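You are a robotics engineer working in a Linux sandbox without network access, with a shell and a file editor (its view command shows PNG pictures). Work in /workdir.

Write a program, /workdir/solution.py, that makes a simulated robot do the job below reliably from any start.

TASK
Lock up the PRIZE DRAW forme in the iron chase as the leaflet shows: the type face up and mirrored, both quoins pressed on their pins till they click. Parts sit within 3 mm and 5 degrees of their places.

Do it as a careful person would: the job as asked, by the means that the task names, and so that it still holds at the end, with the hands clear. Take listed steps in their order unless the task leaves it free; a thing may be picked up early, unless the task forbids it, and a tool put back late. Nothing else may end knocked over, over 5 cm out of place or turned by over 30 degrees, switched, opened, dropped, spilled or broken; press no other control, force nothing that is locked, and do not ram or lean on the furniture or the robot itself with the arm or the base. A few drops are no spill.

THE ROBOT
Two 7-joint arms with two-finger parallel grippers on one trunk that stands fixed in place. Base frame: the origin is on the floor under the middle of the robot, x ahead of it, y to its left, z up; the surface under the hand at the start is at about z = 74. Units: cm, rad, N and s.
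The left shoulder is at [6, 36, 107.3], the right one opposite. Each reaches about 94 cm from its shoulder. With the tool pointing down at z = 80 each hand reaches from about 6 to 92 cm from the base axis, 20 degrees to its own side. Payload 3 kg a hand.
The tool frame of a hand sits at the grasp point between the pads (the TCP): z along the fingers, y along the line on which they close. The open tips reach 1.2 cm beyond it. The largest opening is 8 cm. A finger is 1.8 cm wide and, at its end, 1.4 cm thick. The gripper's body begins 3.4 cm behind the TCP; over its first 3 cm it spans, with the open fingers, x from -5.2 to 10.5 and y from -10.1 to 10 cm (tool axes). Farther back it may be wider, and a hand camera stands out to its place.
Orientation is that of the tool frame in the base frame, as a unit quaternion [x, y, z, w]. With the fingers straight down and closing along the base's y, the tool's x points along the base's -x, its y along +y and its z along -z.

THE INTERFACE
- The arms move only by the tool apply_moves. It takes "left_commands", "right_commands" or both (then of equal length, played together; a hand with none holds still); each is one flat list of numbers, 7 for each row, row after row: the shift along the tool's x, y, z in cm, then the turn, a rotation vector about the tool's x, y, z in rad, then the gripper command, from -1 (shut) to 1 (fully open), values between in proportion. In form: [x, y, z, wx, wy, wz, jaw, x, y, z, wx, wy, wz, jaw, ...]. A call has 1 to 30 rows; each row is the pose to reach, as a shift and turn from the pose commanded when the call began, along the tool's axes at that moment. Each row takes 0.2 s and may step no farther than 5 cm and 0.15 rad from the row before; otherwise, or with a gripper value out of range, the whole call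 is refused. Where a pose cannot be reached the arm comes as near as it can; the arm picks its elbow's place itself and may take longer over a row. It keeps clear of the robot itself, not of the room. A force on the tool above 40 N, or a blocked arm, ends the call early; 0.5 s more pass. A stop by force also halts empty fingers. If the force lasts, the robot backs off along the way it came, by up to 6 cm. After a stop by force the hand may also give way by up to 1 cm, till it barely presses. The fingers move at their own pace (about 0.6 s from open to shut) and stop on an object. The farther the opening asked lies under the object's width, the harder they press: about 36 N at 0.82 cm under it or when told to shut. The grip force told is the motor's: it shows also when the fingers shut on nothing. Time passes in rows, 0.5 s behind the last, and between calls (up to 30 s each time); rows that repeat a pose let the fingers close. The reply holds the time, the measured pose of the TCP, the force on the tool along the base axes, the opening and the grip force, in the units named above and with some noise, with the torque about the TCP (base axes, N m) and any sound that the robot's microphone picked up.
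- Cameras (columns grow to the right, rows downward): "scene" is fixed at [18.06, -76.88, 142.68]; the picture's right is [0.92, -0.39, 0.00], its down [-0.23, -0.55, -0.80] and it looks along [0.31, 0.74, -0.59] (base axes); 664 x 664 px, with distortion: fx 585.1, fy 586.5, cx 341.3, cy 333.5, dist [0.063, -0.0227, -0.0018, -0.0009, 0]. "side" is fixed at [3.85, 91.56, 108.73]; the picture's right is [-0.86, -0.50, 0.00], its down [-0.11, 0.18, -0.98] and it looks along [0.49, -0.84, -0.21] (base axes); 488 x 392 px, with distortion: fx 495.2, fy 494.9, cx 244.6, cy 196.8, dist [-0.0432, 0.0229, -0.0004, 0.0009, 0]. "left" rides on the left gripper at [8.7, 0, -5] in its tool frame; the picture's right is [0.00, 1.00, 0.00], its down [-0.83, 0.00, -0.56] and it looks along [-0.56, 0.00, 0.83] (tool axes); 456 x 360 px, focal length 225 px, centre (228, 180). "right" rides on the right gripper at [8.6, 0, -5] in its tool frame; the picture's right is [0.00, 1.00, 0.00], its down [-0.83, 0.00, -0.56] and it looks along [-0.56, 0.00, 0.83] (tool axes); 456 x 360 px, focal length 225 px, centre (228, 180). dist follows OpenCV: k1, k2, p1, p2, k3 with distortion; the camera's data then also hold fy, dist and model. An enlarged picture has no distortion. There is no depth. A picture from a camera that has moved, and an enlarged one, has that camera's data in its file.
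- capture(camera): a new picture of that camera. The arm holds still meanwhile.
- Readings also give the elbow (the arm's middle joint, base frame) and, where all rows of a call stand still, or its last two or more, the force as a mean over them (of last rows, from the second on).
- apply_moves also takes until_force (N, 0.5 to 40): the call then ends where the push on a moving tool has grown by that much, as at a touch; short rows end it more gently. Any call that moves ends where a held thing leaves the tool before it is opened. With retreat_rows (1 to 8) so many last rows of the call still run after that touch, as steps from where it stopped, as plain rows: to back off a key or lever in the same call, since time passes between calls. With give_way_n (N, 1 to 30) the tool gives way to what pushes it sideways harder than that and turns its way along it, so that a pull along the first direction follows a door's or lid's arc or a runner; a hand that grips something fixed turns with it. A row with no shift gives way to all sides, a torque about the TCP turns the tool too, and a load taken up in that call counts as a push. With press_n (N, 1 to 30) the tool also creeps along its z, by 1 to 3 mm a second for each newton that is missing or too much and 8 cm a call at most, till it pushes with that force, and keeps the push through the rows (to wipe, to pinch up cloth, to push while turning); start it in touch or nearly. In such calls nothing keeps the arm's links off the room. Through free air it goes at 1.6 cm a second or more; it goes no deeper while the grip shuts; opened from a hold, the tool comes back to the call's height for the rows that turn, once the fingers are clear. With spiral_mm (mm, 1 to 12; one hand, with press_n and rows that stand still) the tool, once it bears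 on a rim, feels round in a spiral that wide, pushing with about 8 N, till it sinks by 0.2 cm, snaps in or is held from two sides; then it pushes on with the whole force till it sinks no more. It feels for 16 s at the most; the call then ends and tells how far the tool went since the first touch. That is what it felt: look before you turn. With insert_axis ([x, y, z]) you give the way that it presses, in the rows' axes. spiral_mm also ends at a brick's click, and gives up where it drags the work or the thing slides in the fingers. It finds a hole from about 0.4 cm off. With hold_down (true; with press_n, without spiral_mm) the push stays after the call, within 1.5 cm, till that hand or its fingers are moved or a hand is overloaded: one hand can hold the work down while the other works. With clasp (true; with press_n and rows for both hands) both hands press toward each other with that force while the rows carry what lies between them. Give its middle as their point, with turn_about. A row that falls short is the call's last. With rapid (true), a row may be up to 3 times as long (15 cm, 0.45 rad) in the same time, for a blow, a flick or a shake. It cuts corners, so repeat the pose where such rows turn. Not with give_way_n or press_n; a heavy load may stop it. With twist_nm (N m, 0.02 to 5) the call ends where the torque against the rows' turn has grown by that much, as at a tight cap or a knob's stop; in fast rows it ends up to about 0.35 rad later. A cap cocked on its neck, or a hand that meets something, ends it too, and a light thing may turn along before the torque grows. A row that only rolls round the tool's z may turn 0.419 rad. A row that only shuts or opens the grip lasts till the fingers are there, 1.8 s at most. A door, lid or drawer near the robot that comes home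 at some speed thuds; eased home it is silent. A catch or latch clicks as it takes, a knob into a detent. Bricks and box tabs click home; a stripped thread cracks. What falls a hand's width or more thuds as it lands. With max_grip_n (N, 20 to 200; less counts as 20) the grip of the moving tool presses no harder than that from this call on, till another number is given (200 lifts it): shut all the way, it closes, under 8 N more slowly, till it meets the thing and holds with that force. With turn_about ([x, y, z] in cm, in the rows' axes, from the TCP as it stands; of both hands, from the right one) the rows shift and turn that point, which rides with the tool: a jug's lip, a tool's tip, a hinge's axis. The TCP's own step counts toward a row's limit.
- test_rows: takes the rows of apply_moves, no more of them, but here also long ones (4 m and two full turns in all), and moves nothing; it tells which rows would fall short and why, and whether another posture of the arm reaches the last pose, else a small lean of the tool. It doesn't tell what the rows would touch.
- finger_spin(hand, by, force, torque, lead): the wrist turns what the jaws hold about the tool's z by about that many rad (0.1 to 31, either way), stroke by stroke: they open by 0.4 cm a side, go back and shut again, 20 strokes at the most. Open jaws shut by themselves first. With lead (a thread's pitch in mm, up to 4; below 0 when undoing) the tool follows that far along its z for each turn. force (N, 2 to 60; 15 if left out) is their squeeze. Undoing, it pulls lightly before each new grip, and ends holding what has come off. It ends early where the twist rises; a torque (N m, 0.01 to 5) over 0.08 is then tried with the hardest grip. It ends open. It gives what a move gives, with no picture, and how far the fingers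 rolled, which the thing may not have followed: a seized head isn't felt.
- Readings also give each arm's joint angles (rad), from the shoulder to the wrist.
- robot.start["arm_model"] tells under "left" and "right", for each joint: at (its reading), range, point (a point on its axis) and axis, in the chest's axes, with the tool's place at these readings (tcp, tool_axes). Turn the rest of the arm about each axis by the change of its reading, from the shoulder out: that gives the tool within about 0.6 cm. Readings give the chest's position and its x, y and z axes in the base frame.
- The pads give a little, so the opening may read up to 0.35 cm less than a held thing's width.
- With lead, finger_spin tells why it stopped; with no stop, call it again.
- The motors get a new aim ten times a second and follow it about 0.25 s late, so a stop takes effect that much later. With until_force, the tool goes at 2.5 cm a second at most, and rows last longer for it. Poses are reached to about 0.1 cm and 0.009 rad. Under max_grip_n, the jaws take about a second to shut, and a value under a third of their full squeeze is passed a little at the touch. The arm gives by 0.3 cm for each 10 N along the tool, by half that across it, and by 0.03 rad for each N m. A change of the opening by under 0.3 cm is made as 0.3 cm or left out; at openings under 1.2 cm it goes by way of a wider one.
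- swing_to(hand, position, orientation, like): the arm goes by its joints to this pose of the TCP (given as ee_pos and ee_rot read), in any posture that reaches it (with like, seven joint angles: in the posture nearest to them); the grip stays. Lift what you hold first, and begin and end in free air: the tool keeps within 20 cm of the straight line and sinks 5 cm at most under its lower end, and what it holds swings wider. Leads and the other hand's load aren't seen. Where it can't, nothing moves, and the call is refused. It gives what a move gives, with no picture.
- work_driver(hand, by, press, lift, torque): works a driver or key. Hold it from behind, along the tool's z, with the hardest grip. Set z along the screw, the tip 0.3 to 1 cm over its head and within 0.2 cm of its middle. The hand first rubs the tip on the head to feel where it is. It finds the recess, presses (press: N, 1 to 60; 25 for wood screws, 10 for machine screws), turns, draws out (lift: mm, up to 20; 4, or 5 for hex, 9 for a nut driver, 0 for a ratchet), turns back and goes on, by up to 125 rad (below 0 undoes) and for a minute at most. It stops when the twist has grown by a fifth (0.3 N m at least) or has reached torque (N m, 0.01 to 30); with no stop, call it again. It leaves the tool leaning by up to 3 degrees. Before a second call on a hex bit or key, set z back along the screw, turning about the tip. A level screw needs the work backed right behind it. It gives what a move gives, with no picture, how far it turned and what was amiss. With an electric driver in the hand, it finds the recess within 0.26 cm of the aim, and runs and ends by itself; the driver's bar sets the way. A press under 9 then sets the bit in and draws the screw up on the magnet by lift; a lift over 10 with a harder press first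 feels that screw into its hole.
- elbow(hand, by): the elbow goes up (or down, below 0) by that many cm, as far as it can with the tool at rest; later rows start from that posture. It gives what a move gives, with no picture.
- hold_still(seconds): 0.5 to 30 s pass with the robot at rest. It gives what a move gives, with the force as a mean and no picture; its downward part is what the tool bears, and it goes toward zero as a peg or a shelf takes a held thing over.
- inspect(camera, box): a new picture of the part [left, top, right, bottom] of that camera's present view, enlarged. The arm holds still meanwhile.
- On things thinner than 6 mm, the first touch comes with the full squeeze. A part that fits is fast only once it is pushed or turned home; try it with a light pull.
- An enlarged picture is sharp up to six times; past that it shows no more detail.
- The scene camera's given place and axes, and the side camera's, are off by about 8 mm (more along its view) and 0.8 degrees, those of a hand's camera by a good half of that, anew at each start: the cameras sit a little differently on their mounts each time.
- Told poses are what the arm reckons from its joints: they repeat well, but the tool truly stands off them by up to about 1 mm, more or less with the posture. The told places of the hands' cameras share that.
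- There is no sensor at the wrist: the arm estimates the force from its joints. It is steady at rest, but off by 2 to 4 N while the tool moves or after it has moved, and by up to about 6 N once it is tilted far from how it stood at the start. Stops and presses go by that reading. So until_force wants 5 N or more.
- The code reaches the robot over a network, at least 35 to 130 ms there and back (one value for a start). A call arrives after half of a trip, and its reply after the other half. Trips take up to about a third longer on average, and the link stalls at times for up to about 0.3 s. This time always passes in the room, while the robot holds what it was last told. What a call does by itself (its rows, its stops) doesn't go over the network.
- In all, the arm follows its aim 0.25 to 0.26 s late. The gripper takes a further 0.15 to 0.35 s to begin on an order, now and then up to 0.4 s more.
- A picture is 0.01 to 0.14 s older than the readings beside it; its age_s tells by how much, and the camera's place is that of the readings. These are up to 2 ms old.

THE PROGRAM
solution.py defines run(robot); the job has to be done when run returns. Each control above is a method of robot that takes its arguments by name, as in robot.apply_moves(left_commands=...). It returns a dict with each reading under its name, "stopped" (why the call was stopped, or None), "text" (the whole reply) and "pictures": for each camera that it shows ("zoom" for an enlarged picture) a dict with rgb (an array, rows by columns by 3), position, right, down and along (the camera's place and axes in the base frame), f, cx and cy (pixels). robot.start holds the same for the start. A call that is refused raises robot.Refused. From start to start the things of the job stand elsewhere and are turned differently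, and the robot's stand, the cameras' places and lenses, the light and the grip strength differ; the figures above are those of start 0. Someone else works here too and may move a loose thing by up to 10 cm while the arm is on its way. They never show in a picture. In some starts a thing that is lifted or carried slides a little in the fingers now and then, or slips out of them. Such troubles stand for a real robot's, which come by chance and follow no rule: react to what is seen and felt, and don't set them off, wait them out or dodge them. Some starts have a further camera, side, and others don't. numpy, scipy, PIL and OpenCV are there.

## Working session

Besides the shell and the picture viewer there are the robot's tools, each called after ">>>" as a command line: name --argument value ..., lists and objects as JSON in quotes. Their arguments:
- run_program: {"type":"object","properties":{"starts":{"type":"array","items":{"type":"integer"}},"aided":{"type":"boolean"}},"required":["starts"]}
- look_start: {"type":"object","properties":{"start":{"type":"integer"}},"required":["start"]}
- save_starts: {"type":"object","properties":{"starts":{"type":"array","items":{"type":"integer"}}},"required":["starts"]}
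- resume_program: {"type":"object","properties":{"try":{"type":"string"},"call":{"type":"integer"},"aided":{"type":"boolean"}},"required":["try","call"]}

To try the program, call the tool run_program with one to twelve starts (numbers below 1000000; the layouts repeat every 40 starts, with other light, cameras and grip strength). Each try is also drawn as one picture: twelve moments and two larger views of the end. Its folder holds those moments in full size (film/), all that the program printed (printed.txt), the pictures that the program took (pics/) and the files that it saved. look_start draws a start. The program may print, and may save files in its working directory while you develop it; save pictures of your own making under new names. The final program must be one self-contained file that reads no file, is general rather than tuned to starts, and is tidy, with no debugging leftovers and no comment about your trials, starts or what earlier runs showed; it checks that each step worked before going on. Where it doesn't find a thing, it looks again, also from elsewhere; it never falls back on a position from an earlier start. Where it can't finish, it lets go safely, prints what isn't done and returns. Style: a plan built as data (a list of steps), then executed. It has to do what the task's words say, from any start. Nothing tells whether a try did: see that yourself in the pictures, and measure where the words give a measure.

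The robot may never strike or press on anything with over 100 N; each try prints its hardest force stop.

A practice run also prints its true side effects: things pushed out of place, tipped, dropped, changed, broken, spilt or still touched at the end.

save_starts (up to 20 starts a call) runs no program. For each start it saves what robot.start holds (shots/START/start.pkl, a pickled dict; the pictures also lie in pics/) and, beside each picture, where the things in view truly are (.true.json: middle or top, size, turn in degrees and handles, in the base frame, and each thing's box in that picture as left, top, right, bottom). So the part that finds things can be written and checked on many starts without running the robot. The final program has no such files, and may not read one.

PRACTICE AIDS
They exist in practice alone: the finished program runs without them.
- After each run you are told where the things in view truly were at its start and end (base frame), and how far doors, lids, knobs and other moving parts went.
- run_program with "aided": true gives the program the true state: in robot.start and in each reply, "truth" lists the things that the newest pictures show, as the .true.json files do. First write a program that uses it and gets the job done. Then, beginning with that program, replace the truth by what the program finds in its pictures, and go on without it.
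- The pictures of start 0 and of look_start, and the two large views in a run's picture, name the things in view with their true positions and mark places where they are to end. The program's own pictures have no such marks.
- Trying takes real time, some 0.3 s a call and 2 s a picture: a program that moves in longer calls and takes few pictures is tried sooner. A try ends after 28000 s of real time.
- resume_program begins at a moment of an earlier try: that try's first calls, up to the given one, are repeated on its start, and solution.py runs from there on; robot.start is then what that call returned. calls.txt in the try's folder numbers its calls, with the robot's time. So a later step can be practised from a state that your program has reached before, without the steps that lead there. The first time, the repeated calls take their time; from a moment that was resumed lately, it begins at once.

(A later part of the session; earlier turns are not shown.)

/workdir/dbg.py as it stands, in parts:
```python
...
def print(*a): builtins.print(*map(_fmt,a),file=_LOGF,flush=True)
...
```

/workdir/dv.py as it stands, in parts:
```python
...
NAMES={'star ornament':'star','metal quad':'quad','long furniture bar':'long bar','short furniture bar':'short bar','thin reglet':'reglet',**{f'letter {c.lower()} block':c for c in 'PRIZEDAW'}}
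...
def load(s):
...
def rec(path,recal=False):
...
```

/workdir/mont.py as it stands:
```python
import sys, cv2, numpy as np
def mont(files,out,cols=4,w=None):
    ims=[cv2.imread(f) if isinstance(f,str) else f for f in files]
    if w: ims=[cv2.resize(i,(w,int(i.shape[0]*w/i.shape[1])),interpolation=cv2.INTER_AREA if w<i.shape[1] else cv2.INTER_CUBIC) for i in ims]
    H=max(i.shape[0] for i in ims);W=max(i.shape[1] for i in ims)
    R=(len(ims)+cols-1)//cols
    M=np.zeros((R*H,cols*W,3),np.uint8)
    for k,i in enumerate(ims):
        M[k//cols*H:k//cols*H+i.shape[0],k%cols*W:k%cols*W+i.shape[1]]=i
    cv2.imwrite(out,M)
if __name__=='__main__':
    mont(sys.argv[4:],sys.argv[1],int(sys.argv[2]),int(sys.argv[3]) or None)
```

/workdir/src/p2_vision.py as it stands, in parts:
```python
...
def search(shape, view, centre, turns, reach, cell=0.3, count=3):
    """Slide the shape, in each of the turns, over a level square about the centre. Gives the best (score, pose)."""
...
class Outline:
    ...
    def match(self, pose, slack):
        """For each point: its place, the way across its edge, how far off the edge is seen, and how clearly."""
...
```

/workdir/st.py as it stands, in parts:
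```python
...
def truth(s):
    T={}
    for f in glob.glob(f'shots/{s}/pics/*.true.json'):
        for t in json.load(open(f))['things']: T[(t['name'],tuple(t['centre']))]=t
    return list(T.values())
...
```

```bash
cd /workdir && cat src/p7_work.py
```

```text
# ---------------------------------------------------------------- doing the job

TRIES = 40  # moves and looks that one step may take
TOLERANCE = 0.28


class Compositor(Surveyor):
    """Carries out the steps. After every move it looks again and chooses the next from what it sees."""

    def __init__(self, robot):
        super().__init__(robot)
        self.planner = Planner(self.bench, self.hands)
        self.done, self.counts = {}, defaultdict(Counter)
        self.last_seen = None

    def lose(self, part, why):
        if part in self.bench.loose:
            self.bench.loose.remove(part)
        self.last_seen = where(part.pose)
        raise Setback(f'the {part.kind} {why}')

    def confirm(self, hand, part):
        """From just over the part, make sure of what it is and how it lies."""
        before, earlier = part.pose, part.views
        view = hand.view(where(part.pose), part.shape.radius + 2)
        self.bench.refit(part, [view])
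        print('   hover', round(part.score, 2), where(part.pose) - where(before), round(slope(part.pose), 3))  # DEBUG
        if part.score < (LIKELY if part.off(before) < 0.6 else SURE):
            self.lose(part, 'is not where it was')
        views = [view, *earlier] if part.off(before) < 0.6 + (slope(part.pose) > 0.01) else [view]
        if slope(part.pose) > 0.01:
            self.bench.refit(part, views)
        part.views = views[-5:]
        if self.bench.second_guess(part, views):
            self.bench.admit(part)
            raise Setback(f'a closer look shows how the {part.kind} truly lies')

    def pick(self, grasp):
        hand, part = self.use(grasp.hand), grasp.part
        print('   grasp', hand.name, where(inverse(grasp.grip)), 'lean', round(lean_of(grasp.tool), 2), 'open', round(grasp.opening, 2))  # DEBUG
        self.planner.tried[manner(hand, grasp.grip)] += 0.7
        self.planner.tried[lie(part.pose)] += 0.7
        self.travel(hand, grasp.tool @ shift(-HOVER * Z), grasp.opening)
        self.confirm(hand, part)
        found = self.planner.approach(hand, part, grasp.grip)
        if not found:
            raise Setback(f'there is no room for the fingers at the {part.kind}')
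        grasp = found[1]
        if abs(grasp.opening - hand.jaws) > 0.1:
            hand.set_jaws(grasp.opening)
        if hand.descend(grasp.tool @ shift(-2.5 * Z), grasp.tool) > 0.25:
            self.lose(part, 'or something next to it was in the way')
        if not hand.shuts_on(width_in(grasp.grip, part.shape)):
            self.lose(part, 'is not square between the fingers')
        self.bench.loose.remove(part)
        hand.load, hand.grip = part, grasp.grip
        hand.move(shift(LIFT * Z) @ hand.aim, pace=1.5)

    def check_load(self, hand):
        """See how the part sits in the fingers now. Gives the view."""
        part, view, fits = hand.load, hand.view(), []
        if hand.opening < width_in(hand.grip, part.shape) - 0.6:
            raise Setback(f'the {part.kind} has slipped out')
        for x, z, pitch in itertools.product((0, -0.6, 0.6), (0, 0.5), (0, -0.2, 0.2)):
            guess = view.tool @ shift([x, 0, z]) @ turn(pitch * Y) @ hand.grip
            fits.append(fit(part.shape, guess, [view], (0.3, 0.03, 0.2, 0.003, 0.1, 0.003), frame=view.tool))
            if fits[0][0] > SURE:
                break
        score, pose = max(fits, key=lambda each: each[0] + 0.15 * (each is fits[0]))
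        print('   in hand', round(fits[0][0], 2), round(score, 2), where(inverse(view.tool) @ pose) - where(hand.grip), turn_between(hand.grip, inverse(view.tool) @ pose)[1:2])  # DEBUG
        if score > LIKELY / 2:
            hand.grip = inverse(view.tool) @ pose
        part.pose = view.tool @ hand.grip
        return view

    def let_go(self, hand, play=RELEASE):
        part, hand.load = hand.load, None
        part.pose, part.score = levelled(hand.pose @ hand.grip), 0
        self.bench.settle(part)
        self.bench.loose.append(part)
        hand.move(between(hand.aim, hand.pose, 1.2))
        hand.set_jaws(width_in(hand.grip, part.shape) + play)
        hand.move(shift(LIFT * Z) @ hand.aim, pace=1.5)

    def put_in(self, hand, step):
        """Bring the held part down in the chase."""
        def course():
            found = Landing(self.planner, part, step)(hand, hand.grip)
            if not found:
                raise Setback(f'the {step.kind} cannot go in as it is held')
            return found[1]

        def sole(tool):
            return sole_height(inverse(self.bench.chase) @ tool @ hand.grip, part.shape)

        part = hand.load
        self.travel(hand, shift((LIFT - FLOOR_THICKNESS - sole(course()[0])) * Z) @ course()[0])
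        view = self.check_load(hand)
        self.bench.follow_chase(view, where(part.pose) - 3 * Z, [part.box.grown(0.1)])
        entry, *slides = course()
        print('   landing', where(inverse(self.bench.chase) @ slides[-1] @ hand.grip) - step.place)  # DEBUG
        if hand.descend(moved_to(entry, [*entry[:2, 3], hand.aim[2, 3] - 0.3]), entry, pace=0.35) > 0.2:
            raise Setback(f'the {step.kind} came down on something')
        for pose in slides:
            hand.creep(pose, pace=0.2)
        if step.on_pin:
            along = self.bench.chase[:3, :3] @ np.cross(Z, step.thrust)
            for by in (0.25, -0.25, 0.5, -0.5, None):
                if sole(hand.pose) < sole(slides[-1]) + 0.17:
                    break
                if by is None or sole(hand.pose) > PIN_HEIGHT + 0.3:
                    raise Setback(f'the {step.kind} does not find its pin')
                hand.creep(slides[-2], shift(by * along) @ slides[-2], shift(by * along) @ slides[-1], pace=0.2)
        self.let_go(hand)

    def lay_down(self, hand, spots):
        """Lay the held part on one of the spots. Tells whether there was a way to."""
        found = self.planner.laying(hand.load, spots, hand, hand.grip)
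        if found:
            held = found[1] @ hand.grip
            print('   lay', hand.name, where(held), slope(held), lean_of(found[1]))  # DEBUG
            self.travel(hand, shift(LIFT * Z) @ found[1])
            self.check_load(hand)
            hand.descend(shift(1.5 * Z) @ held @ inverse(hand.grip), held @ inverse(hand.grip), pace=0.35)
            self.let_go(hand, 3 * RELEASE)
        return bool(found)

    def hand_over(self, giver, step):
        """Pass the held bar to the other hand, so that it is held with its top to the palm."""
        def plan():
            found = self.planner.handover(Landing(self.planner, part, step), giver, giver.grip)
            if not found:
                raise Setback(f'the {part.kind} cannot be passed on as it is held')
            return found[1]

        taker, part = self.other(giver), giver.load
        self.travel(giver, plan()[0])
        self.check_load(giver)
        grip = plan()[1]
        tool, width = part.pose @ inverse(grip), width_in(grip, part.shape)
        print('   handover', giver.name, where(inverse(giver.grip)), where(inverse(grip)))  # DEBUG
        try:
            self.travel(taker, tool @ shift(5 * X - 8 * Z), width + 2.5)
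            taker.move(tool @ shift(-4 * Z), pace=1.5)
            if taker.descend(tool) > 0.25 or not taker.shuts_on(width):
                raise Setback(f'the {taker.name} hand missed the {part.kind}')
            taker.load, taker.grip, giver.load = part, grip, None
        finally:
            free, self.hand = (giver, taker) if taker.load else (taker, giver)
            free.set_jaws(WIDE_OPEN / 2 + width)
            free.move(free.aim @ shift(-4 * Z), free.aim @ shift(5 * X - 8 * Z), pace=1.5)
            self.park(free)

    def deliver(self, hand, step):
        """Take the held part into the chase, or else one move nearer to that."""
        planner, part = self.planner, hand.load
        if part.kind == step.kind and self.counts[step]['carries'] < 3:
            self.counts[step]['carries'] += 1
            landing = Landing(planner, part, step)
            if landing(hand, hand.grip):
                return self.put_in(hand, step)
            if part.shape.is_bar and planner.handover(landing, hand, hand.grip):
                return self.hand_over(hand, step)
            if self.lay_down(hand, planner.stages(part, step)):
                return None
        return self.put_by(hand)

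    def put_by(self, hand):
        """Lay the held part on any free spot, if possible face up."""
        for attitude in (0 * X, *PI / 2 * np.array([X, -X, Y, -Y]), PI * X):
            if self.lay_down(hand, self.planner.spots(hand.load, turn(attitude))):
                return
        raise Setback(f'there is nowhere to lay the {hand.load.kind} down')

    def fetch(self, parts, step):
        """Take up one of the parts, with the grip that leads to the chase by the shortest way."""
        for ways in itertools.zip_longest(*[self.planner.grasps(part, step) for part in parts]):
            if any(ways):
                self.counts[step]['carries'] = self.counts[step]['clicks'] = 0
                return self.pick(min(filter(None, ways), key=FIRST)[1])
        return self.drag(parts[0], self.planner.way_out(parts[0]))

    def drag(self, part, stroke):
        """Move the part with the fingertips on its top, where they have no room beside it."""
        found = self.planner.touch(part, stroke)
        if not found:
            raise Setback(f'no hand gets at the {part.kind}')
        hand, tool = found
        print('   drag', hand.name, where(tool), stroke)  # DEBUG
        self.travel(self.use(hand), shift(3 * Z) @ tool, 0)
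        hand.descend(shift(-0.5 * Z) @ tool, pace=0.3)
        part.pose, part.score = shift(stroke) @ part.pose, 0
        hand.move(hand.aim, pause=3, press_n=6)
        hand.move(shift(stroke) @ hand.aim, pace=0.3, press_n=6)
        hand.move(shift(3 * Z) @ hand.aim, pace=1.0)

    def push(self, part, step, way):
        stroke = self.lag(part, step, way) * self.bench.chase[:3, :3] @ way
        found = self.planner.push(part, step, way)
        if not found:
            self.drag(part, stroke + OVERSHOOT * unit(stroke))
            return
        hand, opening, start, end = found
        print('   push', way, hand.name, opening, where(inverse(self.bench.chase) @ start), round(heading((inverse(self.bench.chase) @ end)[:3, 0]), 1))  # DEBUG
        self.travel(self.use(hand), shift(3.5 * Z) @ start, opening)
        part.score = 0
        if hand.descend(start) > 0.2:
            raise Setback('the fingers came down on something')
        hand.creep(end, pace=0.2)
        part.pose = shift(stroke) @ part.pose
        back = shift(-0.55 * unit(stroke)) @ end
        hand.move(back, pace=0.2, pause=1)
        hand.move(shift(LIFT * Z) @ back, pace=1.5)

    def press(self, part, force):
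        """Press a quoin home with the shut fingers."""
        found = self.planner.touch(part)
        if not found:
            raise Setback(f'no hand gets at the {part.kind}')
        hand, tool = found
        self.travel(self.use(hand), shift(3 * Z) @ tool, 0)
        part.score = 0
        hand.descend(shift(-1.0 * Z) @ tool, pace=0.3)
        print('   touch', where(inverse(self.bench.chase) @ hand.pose))  # DEBUG
        hand.move(shift(-2.0 * Z) @ hand.aim, pace=0.1, until_force=force, pause=2)
        print('   press', where(inverse(self.bench.chase) @ hand.pose), hand.reply.get('heard'))  # DEBUG
        hand.move(shift(3 * Z) @ tool, pace=1.0)

    def check(self, part):
        """Look at a part that has just been handled."""
        bench, point = self.bench, where(part.pose)
        is_inside = (abs(carry(inverse(bench.chase), point)) < INNER)[:2].all()
        view = self.look((point + where(bench.chase)) / 2, 10) if is_inside else self.look(point, part.shape.radius + 3)
        if not view:
            self.lose(part, 'is out of sight')
        if is_inside:
            bench.follow_chase(view, point)
            for other in bench.forme:
                bench.is_there(other, [view])
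        bench.refit(part, [view], FINE if is_inside else COARSE)
        print('   seen', round(part.score, 2), round(slope(part.pose), 2))  # DEBUG
        if part.score < (LIKELY / 2 if is_inside else LIKELY):
            self.lose(part, 'is not where it was put')

    def lag(self, part, step, way):
        """How far the part's hindmost corner is from where it belongs, in this direction of the chase."""
        corners = carry(inverse(self.bench.chase) @ part.pose, CORNERS * part.shape.half)
        return (step.place - way * part.shape.half) @ way - (corners @ way).min()

    def is_near(self, part, step):
        """Does the part lie on the chase's floor, so that pushes bring it to its place?"""
        place = self.bench.chase @ shift(step.place)
        x, y, z = carry(inverse(place), where(part.pose))
        is_square = min(length(turn_between(place, part.pose @ twin)) for twin in part.shape.twins) < 0.25
        if step.on_pin:
            return is_square and math.hypot(x, y) < 0.4 and z < PIN_HEIGHT
        return is_square and -0.3 < x < 3 and -3 < y < 0.3 and z < 0.15 and slope(part.pose) < 0.03

    def seat(self, part, step):
        """Push or press a part that lies near its place; if it needs no more of that, the step is done."""
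        count = self.counts[step]
        print('   lag', [round(self.lag(part, step, way), 2) for way in (Y, -X)])  # DEBUG
        if step.on_pin and not count['clicks']:
            count['presses'] += 1
            force = (None, 28, 33, 36)[count['presses'] % 4]
            return self.press(part, force) if force else self.fetch([part], step)
        for name, way in () if step.on_pin else (('head', Y), ('left', -X))[:2 - step.spans_chase]:
            if self.lag(part, step, way) > min(0.18 + 0.05 * count[name], TOLERANCE):
                count[name] += 1
                return self.push(part, step, way)
        self.bench.loose.remove(part)
        self.bench.forme.append(part)
        self.done[step] = part
        self.planner.tried.clear()
        return self.audit() if step.on_pin or step.spans_chase else None

    def audit(self):
        """Look over the whole forme. A step whose part has left its place has to be done again."""
        bench = self.bench
        views = list(filter(None, [self.look(carry(bench.chase, x * X), 10, 22, 0.0) for x in (-7, 7)]))
        for view in views:
            bench.follow_chase(view, where(bench.chase))
        for step, part in list(self.done.items()) if views else ():
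            if not (bench.is_there(part, best_views(views, where(part.pose))) and self.is_near(part, step)):
                print(f'the {part.kind} has left its place')
                part.score = 0
                bench.forme.remove(self.done.pop(step))
                bench.loose.append(part)
        print('   audit', max([self.lag(part, step, way) for step, part in self.done.items() for way in (Y, -X)], default=0))  # DEBUG

    def advance(self, step):
        """Make the one move that the step needs next."""
        bench = self.bench
        parts = [part for part in bench.loose if part.kind == step.kind]
        if self.hand.load:
            self.deliver(self.hand, step)
        elif unseen := [part for part in bench.loose if not part.score]:
            self.check(unseen[0])
        elif self.last_seen is not None or not parts:
            point, self.last_seen = self.last_seen, None
            self.hunt(where(bench.chase) if point is None else point)
        elif self.counts[step]['tries'] > 10 * (1 + self.counts[step]['audits']):
            self.counts[step]['audits'] += 1
            self.audit()
        elif inside := [part for part in parts if self.is_near(part, step)]:
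            self.seat(inside[0], step)
        else:
            self.fetch(parts, step)

    def recover(self):
        """Get the hand clear after a setback."""
        hand = self.hand
        if hand.load:
            hand.set_jaws(0)
            if hand.opening < 0.6:
                self.last_seen, hand.load = where(hand.pose @ hand.grip), None
        hand.move(shift(np.clip(self.bench.stone[2, 3] + 7.5 - hand.aim[2, 3], 0, 7) * Z) @ hand.aim, pace=1.5)
        if hand.is_wound_up:
            self.park(hand)

    def carry_out(self, plan):
        while step := next((step for step in plan if step not in self.done), None):
            begin(self, step)  # DEBUG
            self.counts[step]['tries'] += 1
            if self.counts[step]['tries'] > TRIES:
                raise Setback(f'the {step.kind} does not go into its place')
            try:
                self.advance(step)
            except (Setback, self.robot.Refused) as setback:
                print(f'{step.kind}: {setback}')
                with contextlib.suppress(Setback, self.robot.Refused):
                    self.recover()
            for hand in self.hands:
                self.counts[step]['clicks'] += hand.clicks
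                hand.clicks = 0

    def withdraw(self):
        """Lay down what is still held, and take the hands clear."""
        for hand in sorted(self.hands, key=lambda hand: bool(hand.load)):
            with contextlib.suppress(Setback, self.robot.Refused):
                if hand.load:
                    self.put_by(hand)
            with contextlib.suppress(Setback, self.robot.Refused):
                if hand.load:
                    hand.creep(moved_to(hand.aim, [*hand.aim[:2, 3], TABLE_HEIGHT]))
                    self.let_go(hand)
                self.park(hand)


def run(robot):
    compositor = Compositor(robot)
    HOOK(compositor)  # DEBUG
    try:
        compositor.take_stock()
        compositor.carry_out(PLAN)
    except (Setback, robot.Refused) as setback:
        print(f'Giving up: {setback}.')
    finally:
        compositor.withdraw()
        left = [step.kind for step in PLAN if step not in compositor.done]
        print('Not in place: ' + ', '.join(left) + '.' if left else 'The forme is locked up.')
```

```bash
cd /workdir; cat sm.py lg.py dv.py; cat smoke.py; cat t_det2.py
```

```text
"sm.py run : one line per try with the moves made"
import sys,re,glob
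for f in sorted(glob.glob(f'runs/{sys.argv[1]}*/log.txt')):
    o=[];cur=[];head='stock'
    def flush():
        s=' '.join(cur)
        if not re.fullmatch(r'g[lr]',s): o.append(head+':'+s)
    for l in open(f):
        m=re.match(r'(\d+) ([a-zA-Z ]+) t ([\d.]+)',l)
        w=l.split()
        if m: flush();cur=[];head=f'{m.group(1)}@{float(m.group(3)):.0f}'
        elif l.startswith('   '):
            if w[0]=='grasp': cur.append('g'+w[1][0])
            elif w[0]=='push': cur.append('py' if w[1]=='[0' else 'px')
            elif w[0] in('lay','drag','handover','press','unwind'): cur.append(w[0])
            elif w[0]=='recognise': cur.append('rec('+' '.join(x[:5] for x in w[4:-1])+')')
        elif re.match(r'([A-Z]|star|quad|reglet|\w+ bar|\w+ quoin): |the |Giv|The|Trace|\w+Error',l): cur.append('<'+l.strip().split(': ')[-1].replace('the ','')[:48]+'>')
    flush();print(f[5:-8],' | '.join(o)[:int(sys.argv[2]) if len(sys.argv)>2 else 1200])
"lg.py run_start [first step [last step]] : log without repeats"
import sys,re,glob
for f in sorted(glob.glob(f'runs/{sys.argv[1]}/log.txt')):
    a=int(sys.argv[2]) if len(sys.argv)>2 else -1;b=int(sys.argv[3]) if len(sys.argv)>3 else 99
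    cur=-1;seen={};out=f+' '
    for l in open(f):
        m=re.match(r'(\d+) [a-zA-Z ]+ t ',l)
        if m: cur=int(m.group(1));seen={}
        seen[l]=seen.get(l,0)+1
        if a<=cur<=b and seen[l]<3: out+=('\n' if m else ' | ')+l.strip()
    print(out[:int(sys.argv[4]) if len(sys.argv)>4 else 12000])
import os
os.environ['OMP_NUM_THREADS']='1';os.environ['OPENBLAS_NUM_THREADS']='1'
from lib import *
import pickle,time,glob,sys,re
from mont import mont
from st import truth
np.set_printoptions(suppress=True,linewidth=170,precision=3)
def tool_of(r,h): return shift(r[h+'_ee_pos'])@turn(Rotation.from_quat(r[h+'_ee_rot']).as_rotvec())
def cam_of(p): return shift(p['position'])@turn(Rotation.from_matrix(np.array([p['right'],p['down'],p['along']],float).T).as_rotvec())
def views_of(path):
    V=[]
    st=pickle.load(open('shots/%s/start.pkl'%re.search(r'start(\d+)',path).group(1),'rb'))
    rig={h:inverse(cam_of(st['pictures'][h]))@tool_of(st,h) for h in('left','right')}
    for d in pickle.load(open(path,'rb')):
        v=View(d['pic'],cam_of(d['pic'])@rig[d['hand']],d['read'][d['hand']+'_width'],np.eye(4),(0,0.1));v.hand=d['hand'];v.tag=d['tag'];v.rgb=d['pic']['rgb'];V.append(v)
    return V
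def draw(v,items,k=2,crop=None):
    im=cv2.resize(v.rgb[...,::-1],None,fx=k,fy=k,interpolation=cv2.INTER_CUBIC)
    for it in items:
        sh,T=it[:2]
        w=sh.edge_weights(carry(inverse(T),v.eye))
        for u in (v.project(carry(T,sh.edges[w>0,:3]))+.5)*k-.5:
            if abs(u).max()<1e4: cv2.circle(im,tuple(np.rint(u).astype(int)),1,(0,255,0),-1)
        if len(it)>2: cv2.putText(im,it[2],tuple((np.clip(v.project(where(T)),-1e3,1e3)*k).astype(int)),0,.5,(255,255,0),1)
    if crop is not None:
        u=(v.project(crop[0])+.5)*k;r=int(crop[1]/v.pixel_size(crop[0])*k)
        im=cv2.resize(cv2.getRectSubPix(im,(2*r,2*r),tuple(map(float,u))),(330,330),interpolation=cv2.INTER_AREA)
    return im
NAMES={'star ornament':'star','metal quad':'quad','long furniture bar':'long bar','short furniture bar':'short bar','thin reglet':'reglet',**{f'letter {c.lower()} block':c for c in 'PRIZEDAW'}}
S12=[1,3,5,7,9,10,11,12,13,14,15,16]
CH={0:(50,4),1:(50,4),7:(50,4),11:(50,4),3:(55,14),5:(55,4),9:(60,4),16:(60,4),10:(60,14),14:(60,14),12:(65,4),13:(65,4),15:(70,9)}
def true_chase(s): return shift([*CH[s],75.6])@turn(-Z*PI/2)
def load(s):
    C,m=pickle.load(open('cal.pkl','rb'))[s]
    V=views_of(f'runs/009_start{s}/D.pkl' if s else 'runs/005_start0/D.pkl')
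    P=carry(C,[(x,y,0) for x in range(-9,10,2) for y in range(-5,6,2)])
    for h in m:
        vs=[v for v in V if v.hand==h]
        if not vs: continue
        t=np.median(np.vstack([tones(v.sample(v.project(P)[None])[0])[v.shows(P)] for v in vs]),0)[1:]
        for v in vs: v.adjust(m[h],t)
    return C,V
def true_parts(s):
    return [(NAMES[t['name']],shift(t['centre'])@turn(Z*np.radians(t['yaw'])),t['tilt']) for t in truth(s)]
def rec(path,recal=False):
    R=pickle.load(open(glob.glob(f'runs/{path}/R.pkl')[-1],'rb'));V=[]
    for n,d in enumerate(R['rec']):
        v=View(d['pic'],d['tool'],d['opening'],*R['cal'][d['hand']]);v.hand=d['hand'];v.tag=d['tag'];v.rgb=d['pic']['rgb'];v.n=n;v.time=d['time'];v.d=d;V.append(v)
    B=bench_of(R['state'])
    if recal:
        for h in('left','right'):
            pr=[(b,a) for a,b in zip(V,V[1:]) if a.hand==b.hand==h and a.tag=='stock' and length(a.eye-b.eye)<.3 and b.focal>300]
            for v in sum(pr,()): v.adjust(np.eye(4),None)
            m,B.chase,ok=find_mount(*map(list,zip(*pr)),B.chase);print(path,h,len(pr),ok,where(B.chase))
            for v in V:
                if v.hand==h: v.adjust(m,R['cal'][h][1])
    return V,B,R
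def bench_of(st):
    B=Bench();B.chase,B.stone,B.leaflet=st['chase'],st['stone'],st['leaflet']
    B.loose=[Part(*p) for p in st['loose']];B.forme=[Part(*p) for p in st['forme']];return B
"run solution.py's logic against a stand-in robot with stubbed vision"
import sys,os,pickle,numpy as np,importlib.util,time
from fake import Fake as F0
spec=importlib.util.spec_from_file_location('sol','solution.py');M=importlib.util.module_from_spec(spec);sys.modules['sol']=M;spec.loader.exec_module(M)
class Fake(F0):
    hold={'left':0,'right':0}
    def apply_moves(s,**k):
        r=super().apply_moves(**k)
        for h in s.T: r.update({h+'_joint angles':s.start[h+'_joint angles'],h+'_elbow':s.start[h+'_elbow'],h+'_ft_force':[0,0,0],h+'_gripper_force':0,h+'_width':max(s.w[h],s.hold[h])})
        r['heard']='snap' if k.get('until_force',0)>20 else None;return r
    def elbow(s,**k): return s.apply_moves()
    swing_to=hold_still=elbow
R=Fake(5);B0=pickle.load(open('v/B5.pkl','rb'))
def stock(S):
    B=S.bench;B.chase,B.stone,B.leaflet=B0.chase,B0.stone,B0.leaflet;B.stone[2,3]=B.chase[2,3]-.4
    B.loose=[M.Part(p.kind,p.pose,p.score) for p in B0.loose];S.use(S.hands[0])
    for p in B.loose:
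        a={'reglet':M.X,'short bar':M.Y,'E':M.Y,'star':2*M.Y,'long quoin':M.X}.get(p.kind)
        if a is not None and 'flip' in sys.argv: p.pose=M.levelled(p.pose)@M.turn(a*np.pi/2);B.settle(p)
M.Surveyor.take_stock=stock
_fit=M.fit
def fit(shape,pose,*a,**k): _fit(shape,pose,*a,**k);return .9,pose
M.fit=fit
_so=M.Hand.shuts_on
def so(h,w): R.hold[h.name]=w;return _so(h,w)
M.Hand.shuts_on=so
M.dump=lambda S:0
M.run(R)
from dv import *
from t_det import report
import io,contextlib
def one(path):
    if path in('010_start12','010_start16'): return ''
    with contextlib.redirect_stdout(io.StringIO()): V,B,R=rec(path,path<'012')
    s=int(path.split('start')[1])
    if 'snap' in R and '0' in R['snap']: B=bench_of(R['snap']['0'])
    B.loose=[];B.stone[2,3]=B.chase[2,3]-.4
    V=[v for v in V if v.tag=='stock'];k=max(i for i in range(1,24) if length(V[i].eye-V[i-1].eye)<.3 and V[i].focal>1.3*V[0].focal)
    t=time.time();found=B.discover(V[k+1:k+16],B.places())
    sus=[]
    for p in found:
        if B.missing() and B.has_room_for(p) and p.score>.1 and all(length(where(p.pose)-where(q.pose))>2.5 for q in sus): sus.append(p)
    return report(s%40,B,found)+f' {time.time()-t:.0f}s {dict(B.missing())} '+' '.join(f'{p.kind}{p.score:.2f}@{p.pose[0,3]:.0f},{p.pose[1,3]:.0f}' for p in sus[:6])
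if __name__=='__main__':
    from multiprocessing import Pool
    cv2.setNumThreads(1)
    for r in Pool(2).imap(one,[f.split('/')[1] for a in sys.argv[1:] for f in sorted(glob.glob(f'runs/{a}*/R.pkl'))]): print(r,flush=True)
```

```bash
cd /workdir && ls runs | tail -30; python sm.py 016 1500; free -m
```

```text
012_start13
012_start18
012_start2
012_start4
012_start6
013_start13
013_start2
013_start4
013_start6
014_start0
014_start13
014_start15
014_start2
014_start4
015_start0
015_start13
015_start15
015_start2
015_start4
015_start6
016_start1
016_start10
016_start11
016_start12
016_start13
016_start14
016_start15
016_start16
016_start3
016_start7
016_start1 stock:rec(Z 0.748 True) rec(short quoin 0.919 False) | 0@132:gr py | 1@209:gr py px | 5@359:gr px | 8@476:gr py px | 9@536:gl drag | 11@616:gr py px | 12@687:gl drag px | 13@764:gl drag px | 14@832:gl <held thing left tool; commanded pose is now meas> rec(short bar 0.924 True) gl py | 16@965:gl press | 17@1015:gl lay gl <held thing left tool; commanded pose is now meas> rec(short quoin 0.938 True) gr press <The forme is locked up.>
016_start10 stock:
016_start11 stock:rec(A 0.782 True) rec(I 0.618 False) rec(P 0.859 True) rec(short quoin 0.939 True) | 0@188:gr py | 1@240:gr px | 5@382:gl lay gr px | 8@545:gr py | 9@596:gl drag | 10@656:gl px | 11@705:gl py | 12@766:gl py | 13@813:gl py px | 14@872:gr drag | 15@927:gl py | 16@983:gl press | 17@1036:gl press <The forme is locked up.>
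016_start12 stock:rec(short quoin 0.952 True) rec(R 0.845 True) rec(I 0.34 False) rec(quad 0.24 False) rec(long bar 0.339 False) rec(quad 0.218 True) rec(I 0.183 False) rec(quad 0.218 True) | 0@279:gr py | 1@354:gr py px | 3@451:gl py | 5@533:rec(I 0.35 False) rec(I 0.15 True) rec(long bar 0.318 False) rec(I 0.14 True) rec(long bar 0.282 True) rec(long bar 0.173 True) rec(long bar 0.235 True) rec(I 0.554 False) gl lay <a pose was out of reach> lay gl px | 7@989:gl px | 8@1045:gr py px py | 9@1113:gl drag | 11@1195:gl py | 12@1252:gl py | 13@1296:gl py px | 14@1357:drag <short bar is not where it was put> rec(short bar 0.942 False) drag drag drag drag drag drag drag drag drag <short bar is not where it was put> rec(short bar 0.94 False) drag <short bar is not where it was put> rec(short bar 0.944 False) drag drag drag drag drag drag <short bar does not go into its place.>
016_start13 stock:rec(Z 0.749 True) | 0@122:gr py | 1@177:gr px | 4@298:gl py | 5@352:gl px | 8@476:gr px | 9@521:gl drag px | 11@613:gl py px | 12@684:gl py px | 13@750:gl py px | 14@809:gr <short bar is not where it was> rec(short bar 0.897 True) gr drag | 15@886:gr py | 16@936:gl press | 17@990:gr press <The forme is locked up.>
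016_start14 stock:rec(short quoin 0.883 True) rec(R 0.762 True) rec(R 0.784 False) rec(long bar 0.364 False) rec(long bar 0.329 True) rec(long bar 0.324 True) rec(long bar 0.306 False) rec(quad 0.262 True) | 0@280:gl py | 1@340:gl px | 4@445:gl px | 5@481:gl px | 7@558:gl px | 8@596:gl py | 9@642:rec(long bar 0.276 False) rec(quad 0.23 True) rec(quad 0.154 False) rec(quad 0.225 True) rec(quad 0.178 True) rec(quad 0.261 True) rec(quad 0.321 True) rec(quad 0.174 True) rec(long bar 0.332 True) rec(long bar 0.287 True) rec(long bar 0.296 True) rec(long bar 0.319 True) rec(long bar 0.265 False) rec(long bar 0.265 True) rec(long bar 0.299 True) rec(quad 0.507 False) gl lay <a pose was out of reach> lay gl px | 10@1153:gl px | 11@1206:gl py px | 12@1263:gr lay gl py px | 13@1394:gl py px | 14@1457:gr drag | 15@1510:rec(long bar 0.186 True) rec(long bar 0.162 False) rec(long bar 0.157 True) rec(long bar 0.232 True) rec(long bar 0.262 True) rec(long bar 0.187 False) rec(long bar 0.296 True) rec(long bar 0.293 True) rec(long bar 0.305 False) rec(long bar 0.32 True) rec(long bar 0.309 True) rec(long bar 0.292 True) rec(long bar 0.307 True) rec(long bar 0.306 True) rec(long bar 0.143 True) rec(long bar 0.156 True) rec(long bar 0.204 True) rec(long bar 0.123 True) rec(long bar 0.266 True) rec(long bar 0.229 True) rec(long bar 0.237 True) rec(long bar 0.26 True) rec(long bar 0.268 True) rec(long bar 0.286 True) rec(long bar 0.304 True) rec(long bar 0.323 True) rec(long bar 0.261 True) rec(long bar 0.2
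016_start15 stock: | 0@67:gl <long bar cannot go in as it is held> lay
016_start16 stock:
016_start3 stock:rec(long quoin 0.609 False) | 0@125:
016_start7 stock:
               total        used        free      shared  buff/cache   available
Mem:            3984         350        2921          13         940        3634
Swap:              0           0           0
```

```bash
cd /workdir && cp -r src src_v5 && python - <<'E'
import glob,re,collections
D=collections.defaultdict(list)
for f in sorted(glob.glob('runs/01[1-6]*/log.txt')):
    kind=g=None
    for l in open(f):
        m=re.match(r'(\d+) ([a-zA-Z ]+) t ',l)
        if m: kind=m.group(2)
        if l.startswith('   grasp'): g=l.split()[1][0]+re.search(r'\[(.*)\]',l).group(1).replace(' ',',')
        if l.startswith('   width'): D[kind].append((float(l.split()[1]),f.split('start')[1][:-8],g))
for k,v in D.items():
    a=sorted(x[0] for x in v)
    print(k,len(a),a[0],a[len(a)//2],a[-1])
for k in('long bar',): print(k,' '.join('%.3f(%s %s)'%x for x in sorted(D[k])))
E
python lg.py 016_start15 -1 3 1500; python lg.py 015_start15 -1 0 1500
```

```text
long bar 36 -0.09 -0.04 1.65
short bar 23 -0.07 -0.06 2.06
star 12 -0.11 -0.08 4.99
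E 13 -0.13 -0.1 4.98
Z 12 -0.16 -0.1 4.99
I 14 -0.16 -0.1 4.98
R 21 -0.13 -0.1 4.98
P 10 -0.13 -0.1 3.02
reglet 10 -0.08 -0.05 1.2
quad 12 -2.29 -0.05 2.24
W 10 -0.12 -0.08 4.93
A 10 -0.13 -0.1 4.98
D 10 -0.13 -0.09 4.98
long quoin 17 -0.06 -0.01 1.79
short quoin 11 -0.06 -0.05 -0.02
long bar -0.090(14 l9.55,0,1.29) -0.070(0 r-9.55,0,1.29) -0.070(0 r11.49,0,1.29) -0.070(1 r-4.78,0,0.79) -0.070(1 r-9.55,0,1.29) -0.070(11 l-9.55,0,1.29) -0.070(11 r-4.78,0,0.79) -0.070(14 l-9.55,0,1.29) -0.070(4 r-9.55,0,1.29) -0.070(6 r-4.78,0,0.79) -0.070(6 r-9.55,0,1.29) -0.060(12 r9.55,0,0.79) -0.060(13 r-9.55,0,1.29) -0.060(13 r9.55,0,0.79) -0.060(13 r9.55,0,0.79) -0.060(2 r-9.55,0,1.29) -0.050(14 l4.78,0,0.79) -0.040(15 l-9.55,0,0.79) -0.040(15 l-9.55,0,0.79) -0.040(15 l-9.55,0,0.79) -0.040(15 l-9.55,0,0.79) -0.040(15 l-9.55,0,0.79) -0.040(15 l-9.55,0,0.79) -0.040(15 l-9.55,0,0.79) -0.040(15 l-9.55,0,0.79) -0.040(15 l-9.55,0,0.79) -0.040(15 l-9.55,0,0.79) -0.040(15 l9.55,0,0.79) -0.040(2 r-4.78,0,0.79) -0.040(4 r-4.78,0,0.79) 0.000(6 r-9.55,0,1.29) 1.620(6 r-9.55,0,1.29) 1.630(13 r9.55,0,0.79) 1.650(2 r-4.78,0,0.79) 1.650(4 r-4.78,0,0.79) 1.650(6 r-4.78,0,0.79)
runs/016_start15/log.txt  | scores 0.542 0.693
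0 long bar t 67.1 pic 34 | grasp left [9.55 0 0.79] lean 0 open 3.39 | hover 0.94 [0.21 0.11 0.03] 0 | rival 0.932 | width -0.04 | in hand 0.88 0.88 [-0.12 -0.02 -0.01] [0] | chase 0.79 [-0.04 -0.07 0.04] -0.0002 | long bar: the long bar cannot go in as it is held | lay left [71.18 -9.08 76.02] 1.49e-08 0.000734 | in hand 0.98 0.98 [0.04 -0.01 -0.04] [0] | seen 0.84 0
runs/015_start15/log.txt  | scores 0.51 0.669 | recognise [57.2 21.31 76.19] I 0.578 True 6.84e-07 | recognise [57.22 10.21 76.07] long quoin 0.608 True 8.45e-07
0 long bar t 144.8 pic 40 | grasp left [-9.55 0 0.79] lean 0 open 3.39 | hover 0.95 [0.19 0.07 0.02] 0 | rival 0.915 | width -0.04 | in hand 0.87 0.87 [-0.13 -0.02 0.01] [0] | chase 0.75 [-0.03 -0.08 0.01] 0.0026 | long bar: the long bar cannot go in as it is held | lay left [71.2 -9.05 76.01] 5.67e-06 0.00384 | in hand 0.98 0.98 [0.05 -0.01 -0.03] [0] | seen 0.79 0 | grasp left [-9.55 0 0.79] lean 0 open 3.39 | hover 0.95 [0.03 -0.02 0] 0 | rival 0.852 | width -0.04 | in hand 0.87 0.87 [-0.16 -0.02 0.01] [0] | chase 0.76 [0 0 0.02] -0 | long bar: the long bar cannot go in as it is held | lay left [71.2 -9.05 76.01] 5.67e-06 0.00171 | in hand 0.97 0.97 [0.06 -0.01 -0.03] [0] | seen 0.84 0 | hover 0.93 [0.04 -0.03 0] 0 | rival 0.861 | in hand 0.9 0.9 [-0.19 -0.03 0] [0.01] | chase 0.78 [0.01 0.07 0.02] -0.0003 | lay left [71.2 -9.05 76.01] 5.67e-06 0.00842 | in hand 0.97 0.97 [0.01 -0.01 -0.05] [-0.01] | seen 0.88 0 | chase 0.92 [0.03 0.23 0.07] -0.0005 | chase 0.81 [-0.04 -0.01 0.07] 0.002 | audit 0 | hover 0.94 [0.12 -0.03 -0.01] 0 | rival 0.808 | in hand 0.92 0.92 [-0.22 -0.03 0.01] [-0.01] | chase 0.76 [0.02 -0.18 0.02] -0.001 | lay left [71.2 -9.05 76.01] 5.67e-06 0.0107 | in hand 0.98 0.98 [0.06 -0.01 -0.02] [0] | seen 0.84 0 | hover 0.94 [0.01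 0.02 0] 0 | rival 0.838 | in hand 0.91 0.91 [-0.16 -0.03 0] [0] | ch
```

```bash
cd /workdir && python lg.py 016_start12 14 14 3500; ls runs/016_start12 runs/016_start12/film | head -40; cat st.py t_flip.py
```

```text
runs/016_start12/log.txt 
14 short bar t 1357.4 pic 181 | drag right [84.56 -32.67 77.58] [2.6 0 0] | seen 0.27 0.62 | short bar: the short bar is not where it was put | recognise [86.63 -32.68 75.08] short bar 0.942 False 9.5e-07 | drag right [86.62 -32.64 77.53] [0 2.6 0] | seen 0.96 0 | drag right [86.83 -30.12 77.57] [0 1.7 0] | seen 0.95 0 | drag right [86.94 -28.44 77.57] [-0.42 0.42 0] | seen 0.96 0 | drag right [86.76 -28.02 77.57] [-0.21 0.21 0] | chase 0.82 [0.14 -0.1 0.06] 0.0005 | chase 0.85 [-0.05 0.02 0.03] -0.0011 | audit 0.259 | drag right [86.84 -27.83 77.57] [-0.3 0 0] | drag right [87 -27.81 77.57] [-0.6 0 0] | seen 0.97 0 | drag right [87.3 -27.87 77.57] [-0.6 0 0] | seen 0.95 0 | drag right [87.71 -27.85 77.57] [-1 0 0] | seen 0.97 0 | chase 0.82 [0.05 -0.01 0.01] 0.0011 | chase 0.85 [-0.06 0.03 -0.01] 0.0008 | audit 0.18 | drag right [87.38 -27.88 77.57] [-1 0 0] | seen 0.02 0 | short bar: the short bar is not where it was put | recognise [87.58 -27.99 75.08] short bar 0.94 False 5.25e-07 | drag right [87.58 -27.94 77.53] [-1 0 0] | seen 0.02 0 | recognise [87.86 -28.05 75.08] short bar 0.944 False 5.72e-07 | drag right [87.85 -28 77.54] [-1 0 0] | drag right [87.76 -28.13 77.57] [-1 0 0] | chase 0.81 [0.01 0.02 0.04] 0.0017 | chase 0.85 [-0.02 -0.03 0.02] -0.0011 | audit 0.192 | drag right [87.4 -28.25 77.57] [-0.42 0.42 0] | drag right [87.56 -27.94 77.57] [-0.6 0 0] | drag right [87.95 -28.05 77.57] [-1 0 0] | seen 0.94 0 | drag right [87.5 -28.09 77.57] [-0.55 0.23 0] | Giving up: the short bar does not go into its place. | Not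 in place: short bar, long bar, long quoin, short quoin.
runs/016_start12:
R.pkl
calls.txt
film
film.png
log.txt
pics
printed.txt
solution.py

runs/016_start12/film:
00_0s.png
01_42s.png
02_107s.png
03_156s.png
04_269s.png
05_406s.png
06_516s.png
07_732s.png
08_1041s.png
09_1284s.png
10_1499s.png
11_1686s.png
import json,glob,pickle,numpy as np
def truth(s):
    T={}
    for f in glob.glob(f'shots/{s}/pics/*.true.json'):
        for t in json.load(open(f))['things']: T[(t['name'],tuple(t['centre']))]=t
    return list(T.values())
if __name__=='__main__':
    sz={}
    P=[]
    for s in range(20):
        T=truth(s); st=pickle.load(open(f'shots/{s}/start.pkl','rb'))
        print(s,len(T),st['left_ee_pos'],st['right_ee_pos'],[ (c,p['rgb'].shape[:2],round(p['f'])) for c,p in st['pictures'].items()], st['chest position'])
        for h in('left','right'): print('    ',h,np.round(st['pictures'][h]['position']-st[h+'_ee_pos'],2),st['pictures'][h]['along'],st[h+'_ee_rot'],end='')
        print('\n    tilted',[(t['name'][:9],t['centre'],t['tilt']) for t in T if t['tilt']], set(t['foot_top_z'][0] for t in T))
        for t in T: sz.setdefault(t['name'],set()).add(tuple(t['size'])); P.append((t['name'],*t['centre']))
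    for n in sz:
        a=np.array([p[1:] for p in P if p[0]==n]); print(n,sz[n],a.min(0),a.max(0))
from dv import *
from fake import Fake
B0=pickle.load(open('v/B5.pkl','rb'));S=Compositor(Fake(5));B=S.bench;P=S.planner
B.chase,B.stone,B.leaflet=B0.chase,B0.stone,B0.leaflet;B.stone[2,3]=B.chase[2,3]-.4
for k,ax in((16,X),(17,Y),(5,Y)):
  st=PLAN[k];B.forme=[Part(q.kind,B.chase@shift(q.place)) for q in PLAN[:k]]
  for yaw in (0,1.57,3.14,4.7):
    p=Part(st.kind,shift([59,27,77])@turn(yaw*Z)@turn(ax*PI/2));B.settle(p);B.loose=[p]
    sp=P.stages(p,st);out=Counter()
    for c,g in grips(p.shape,*np.rint(upper_axis(p.pose)@p.pose[:3,:3])):
        h=S.hands[1];t=p.pose@inverse(g)
        if width_in(g,p.shape)>3 and h.strain(t)<1:
            a=P.approach(h,p,g);l=a and P.laying(p,sp,h,g)
            if l: out[round(lean_of(t),2),round(slope(l[1]@g),2)]+=1
    print(st.kind,yaw,len(sp),dict(out))
```

```bash
cd /workdir && cat > e.py <<'E'
from dv import *
V,B,R=rec('016_start12')
vs=[v for v in V if v.tag=='14']
print(len(vs))
cv2.imwrite('o.png',np.hstack([cv2.resize(cv2.imread('runs/016_start12/film/10_1499s.png'),(500,500))]+[cv2.resize(v.rgb[...,::-1],(633,500)) for v in (vs[0],vs[7])]))
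for s in range(20):
    st=pickle.load(open(f'shots/{s}/start.pkl','rb'))
    far=[(NAMES[t['name']],t['centre'][:2],round(min(math.hypot(t['centre'][0]-6,t['centre'][1]-y) for y in(36,-36))),t['yaw'],t['tilt']) for t in truth(s)]
    print(s,[f for f in far if f[2]>76])
E
python e.py
```

```text
38
0 []
1 []
2 []
3 []
4 []
5 []
6 []
7 []
8 []
9 []
10 []
11 []
12 [('short bar', [84.0, -32.6], 78, -6.0, 90)]
13 []
14 []
15 [('R', [83.1, 43.5], 77, -90.0, 0), ('quad', [82.3, 22.8], 77, -178.0, 0)]
16 []
17 []
18 [('short bar', [74.4, 0.7], 77, 158.0, 0)]
19 []
```

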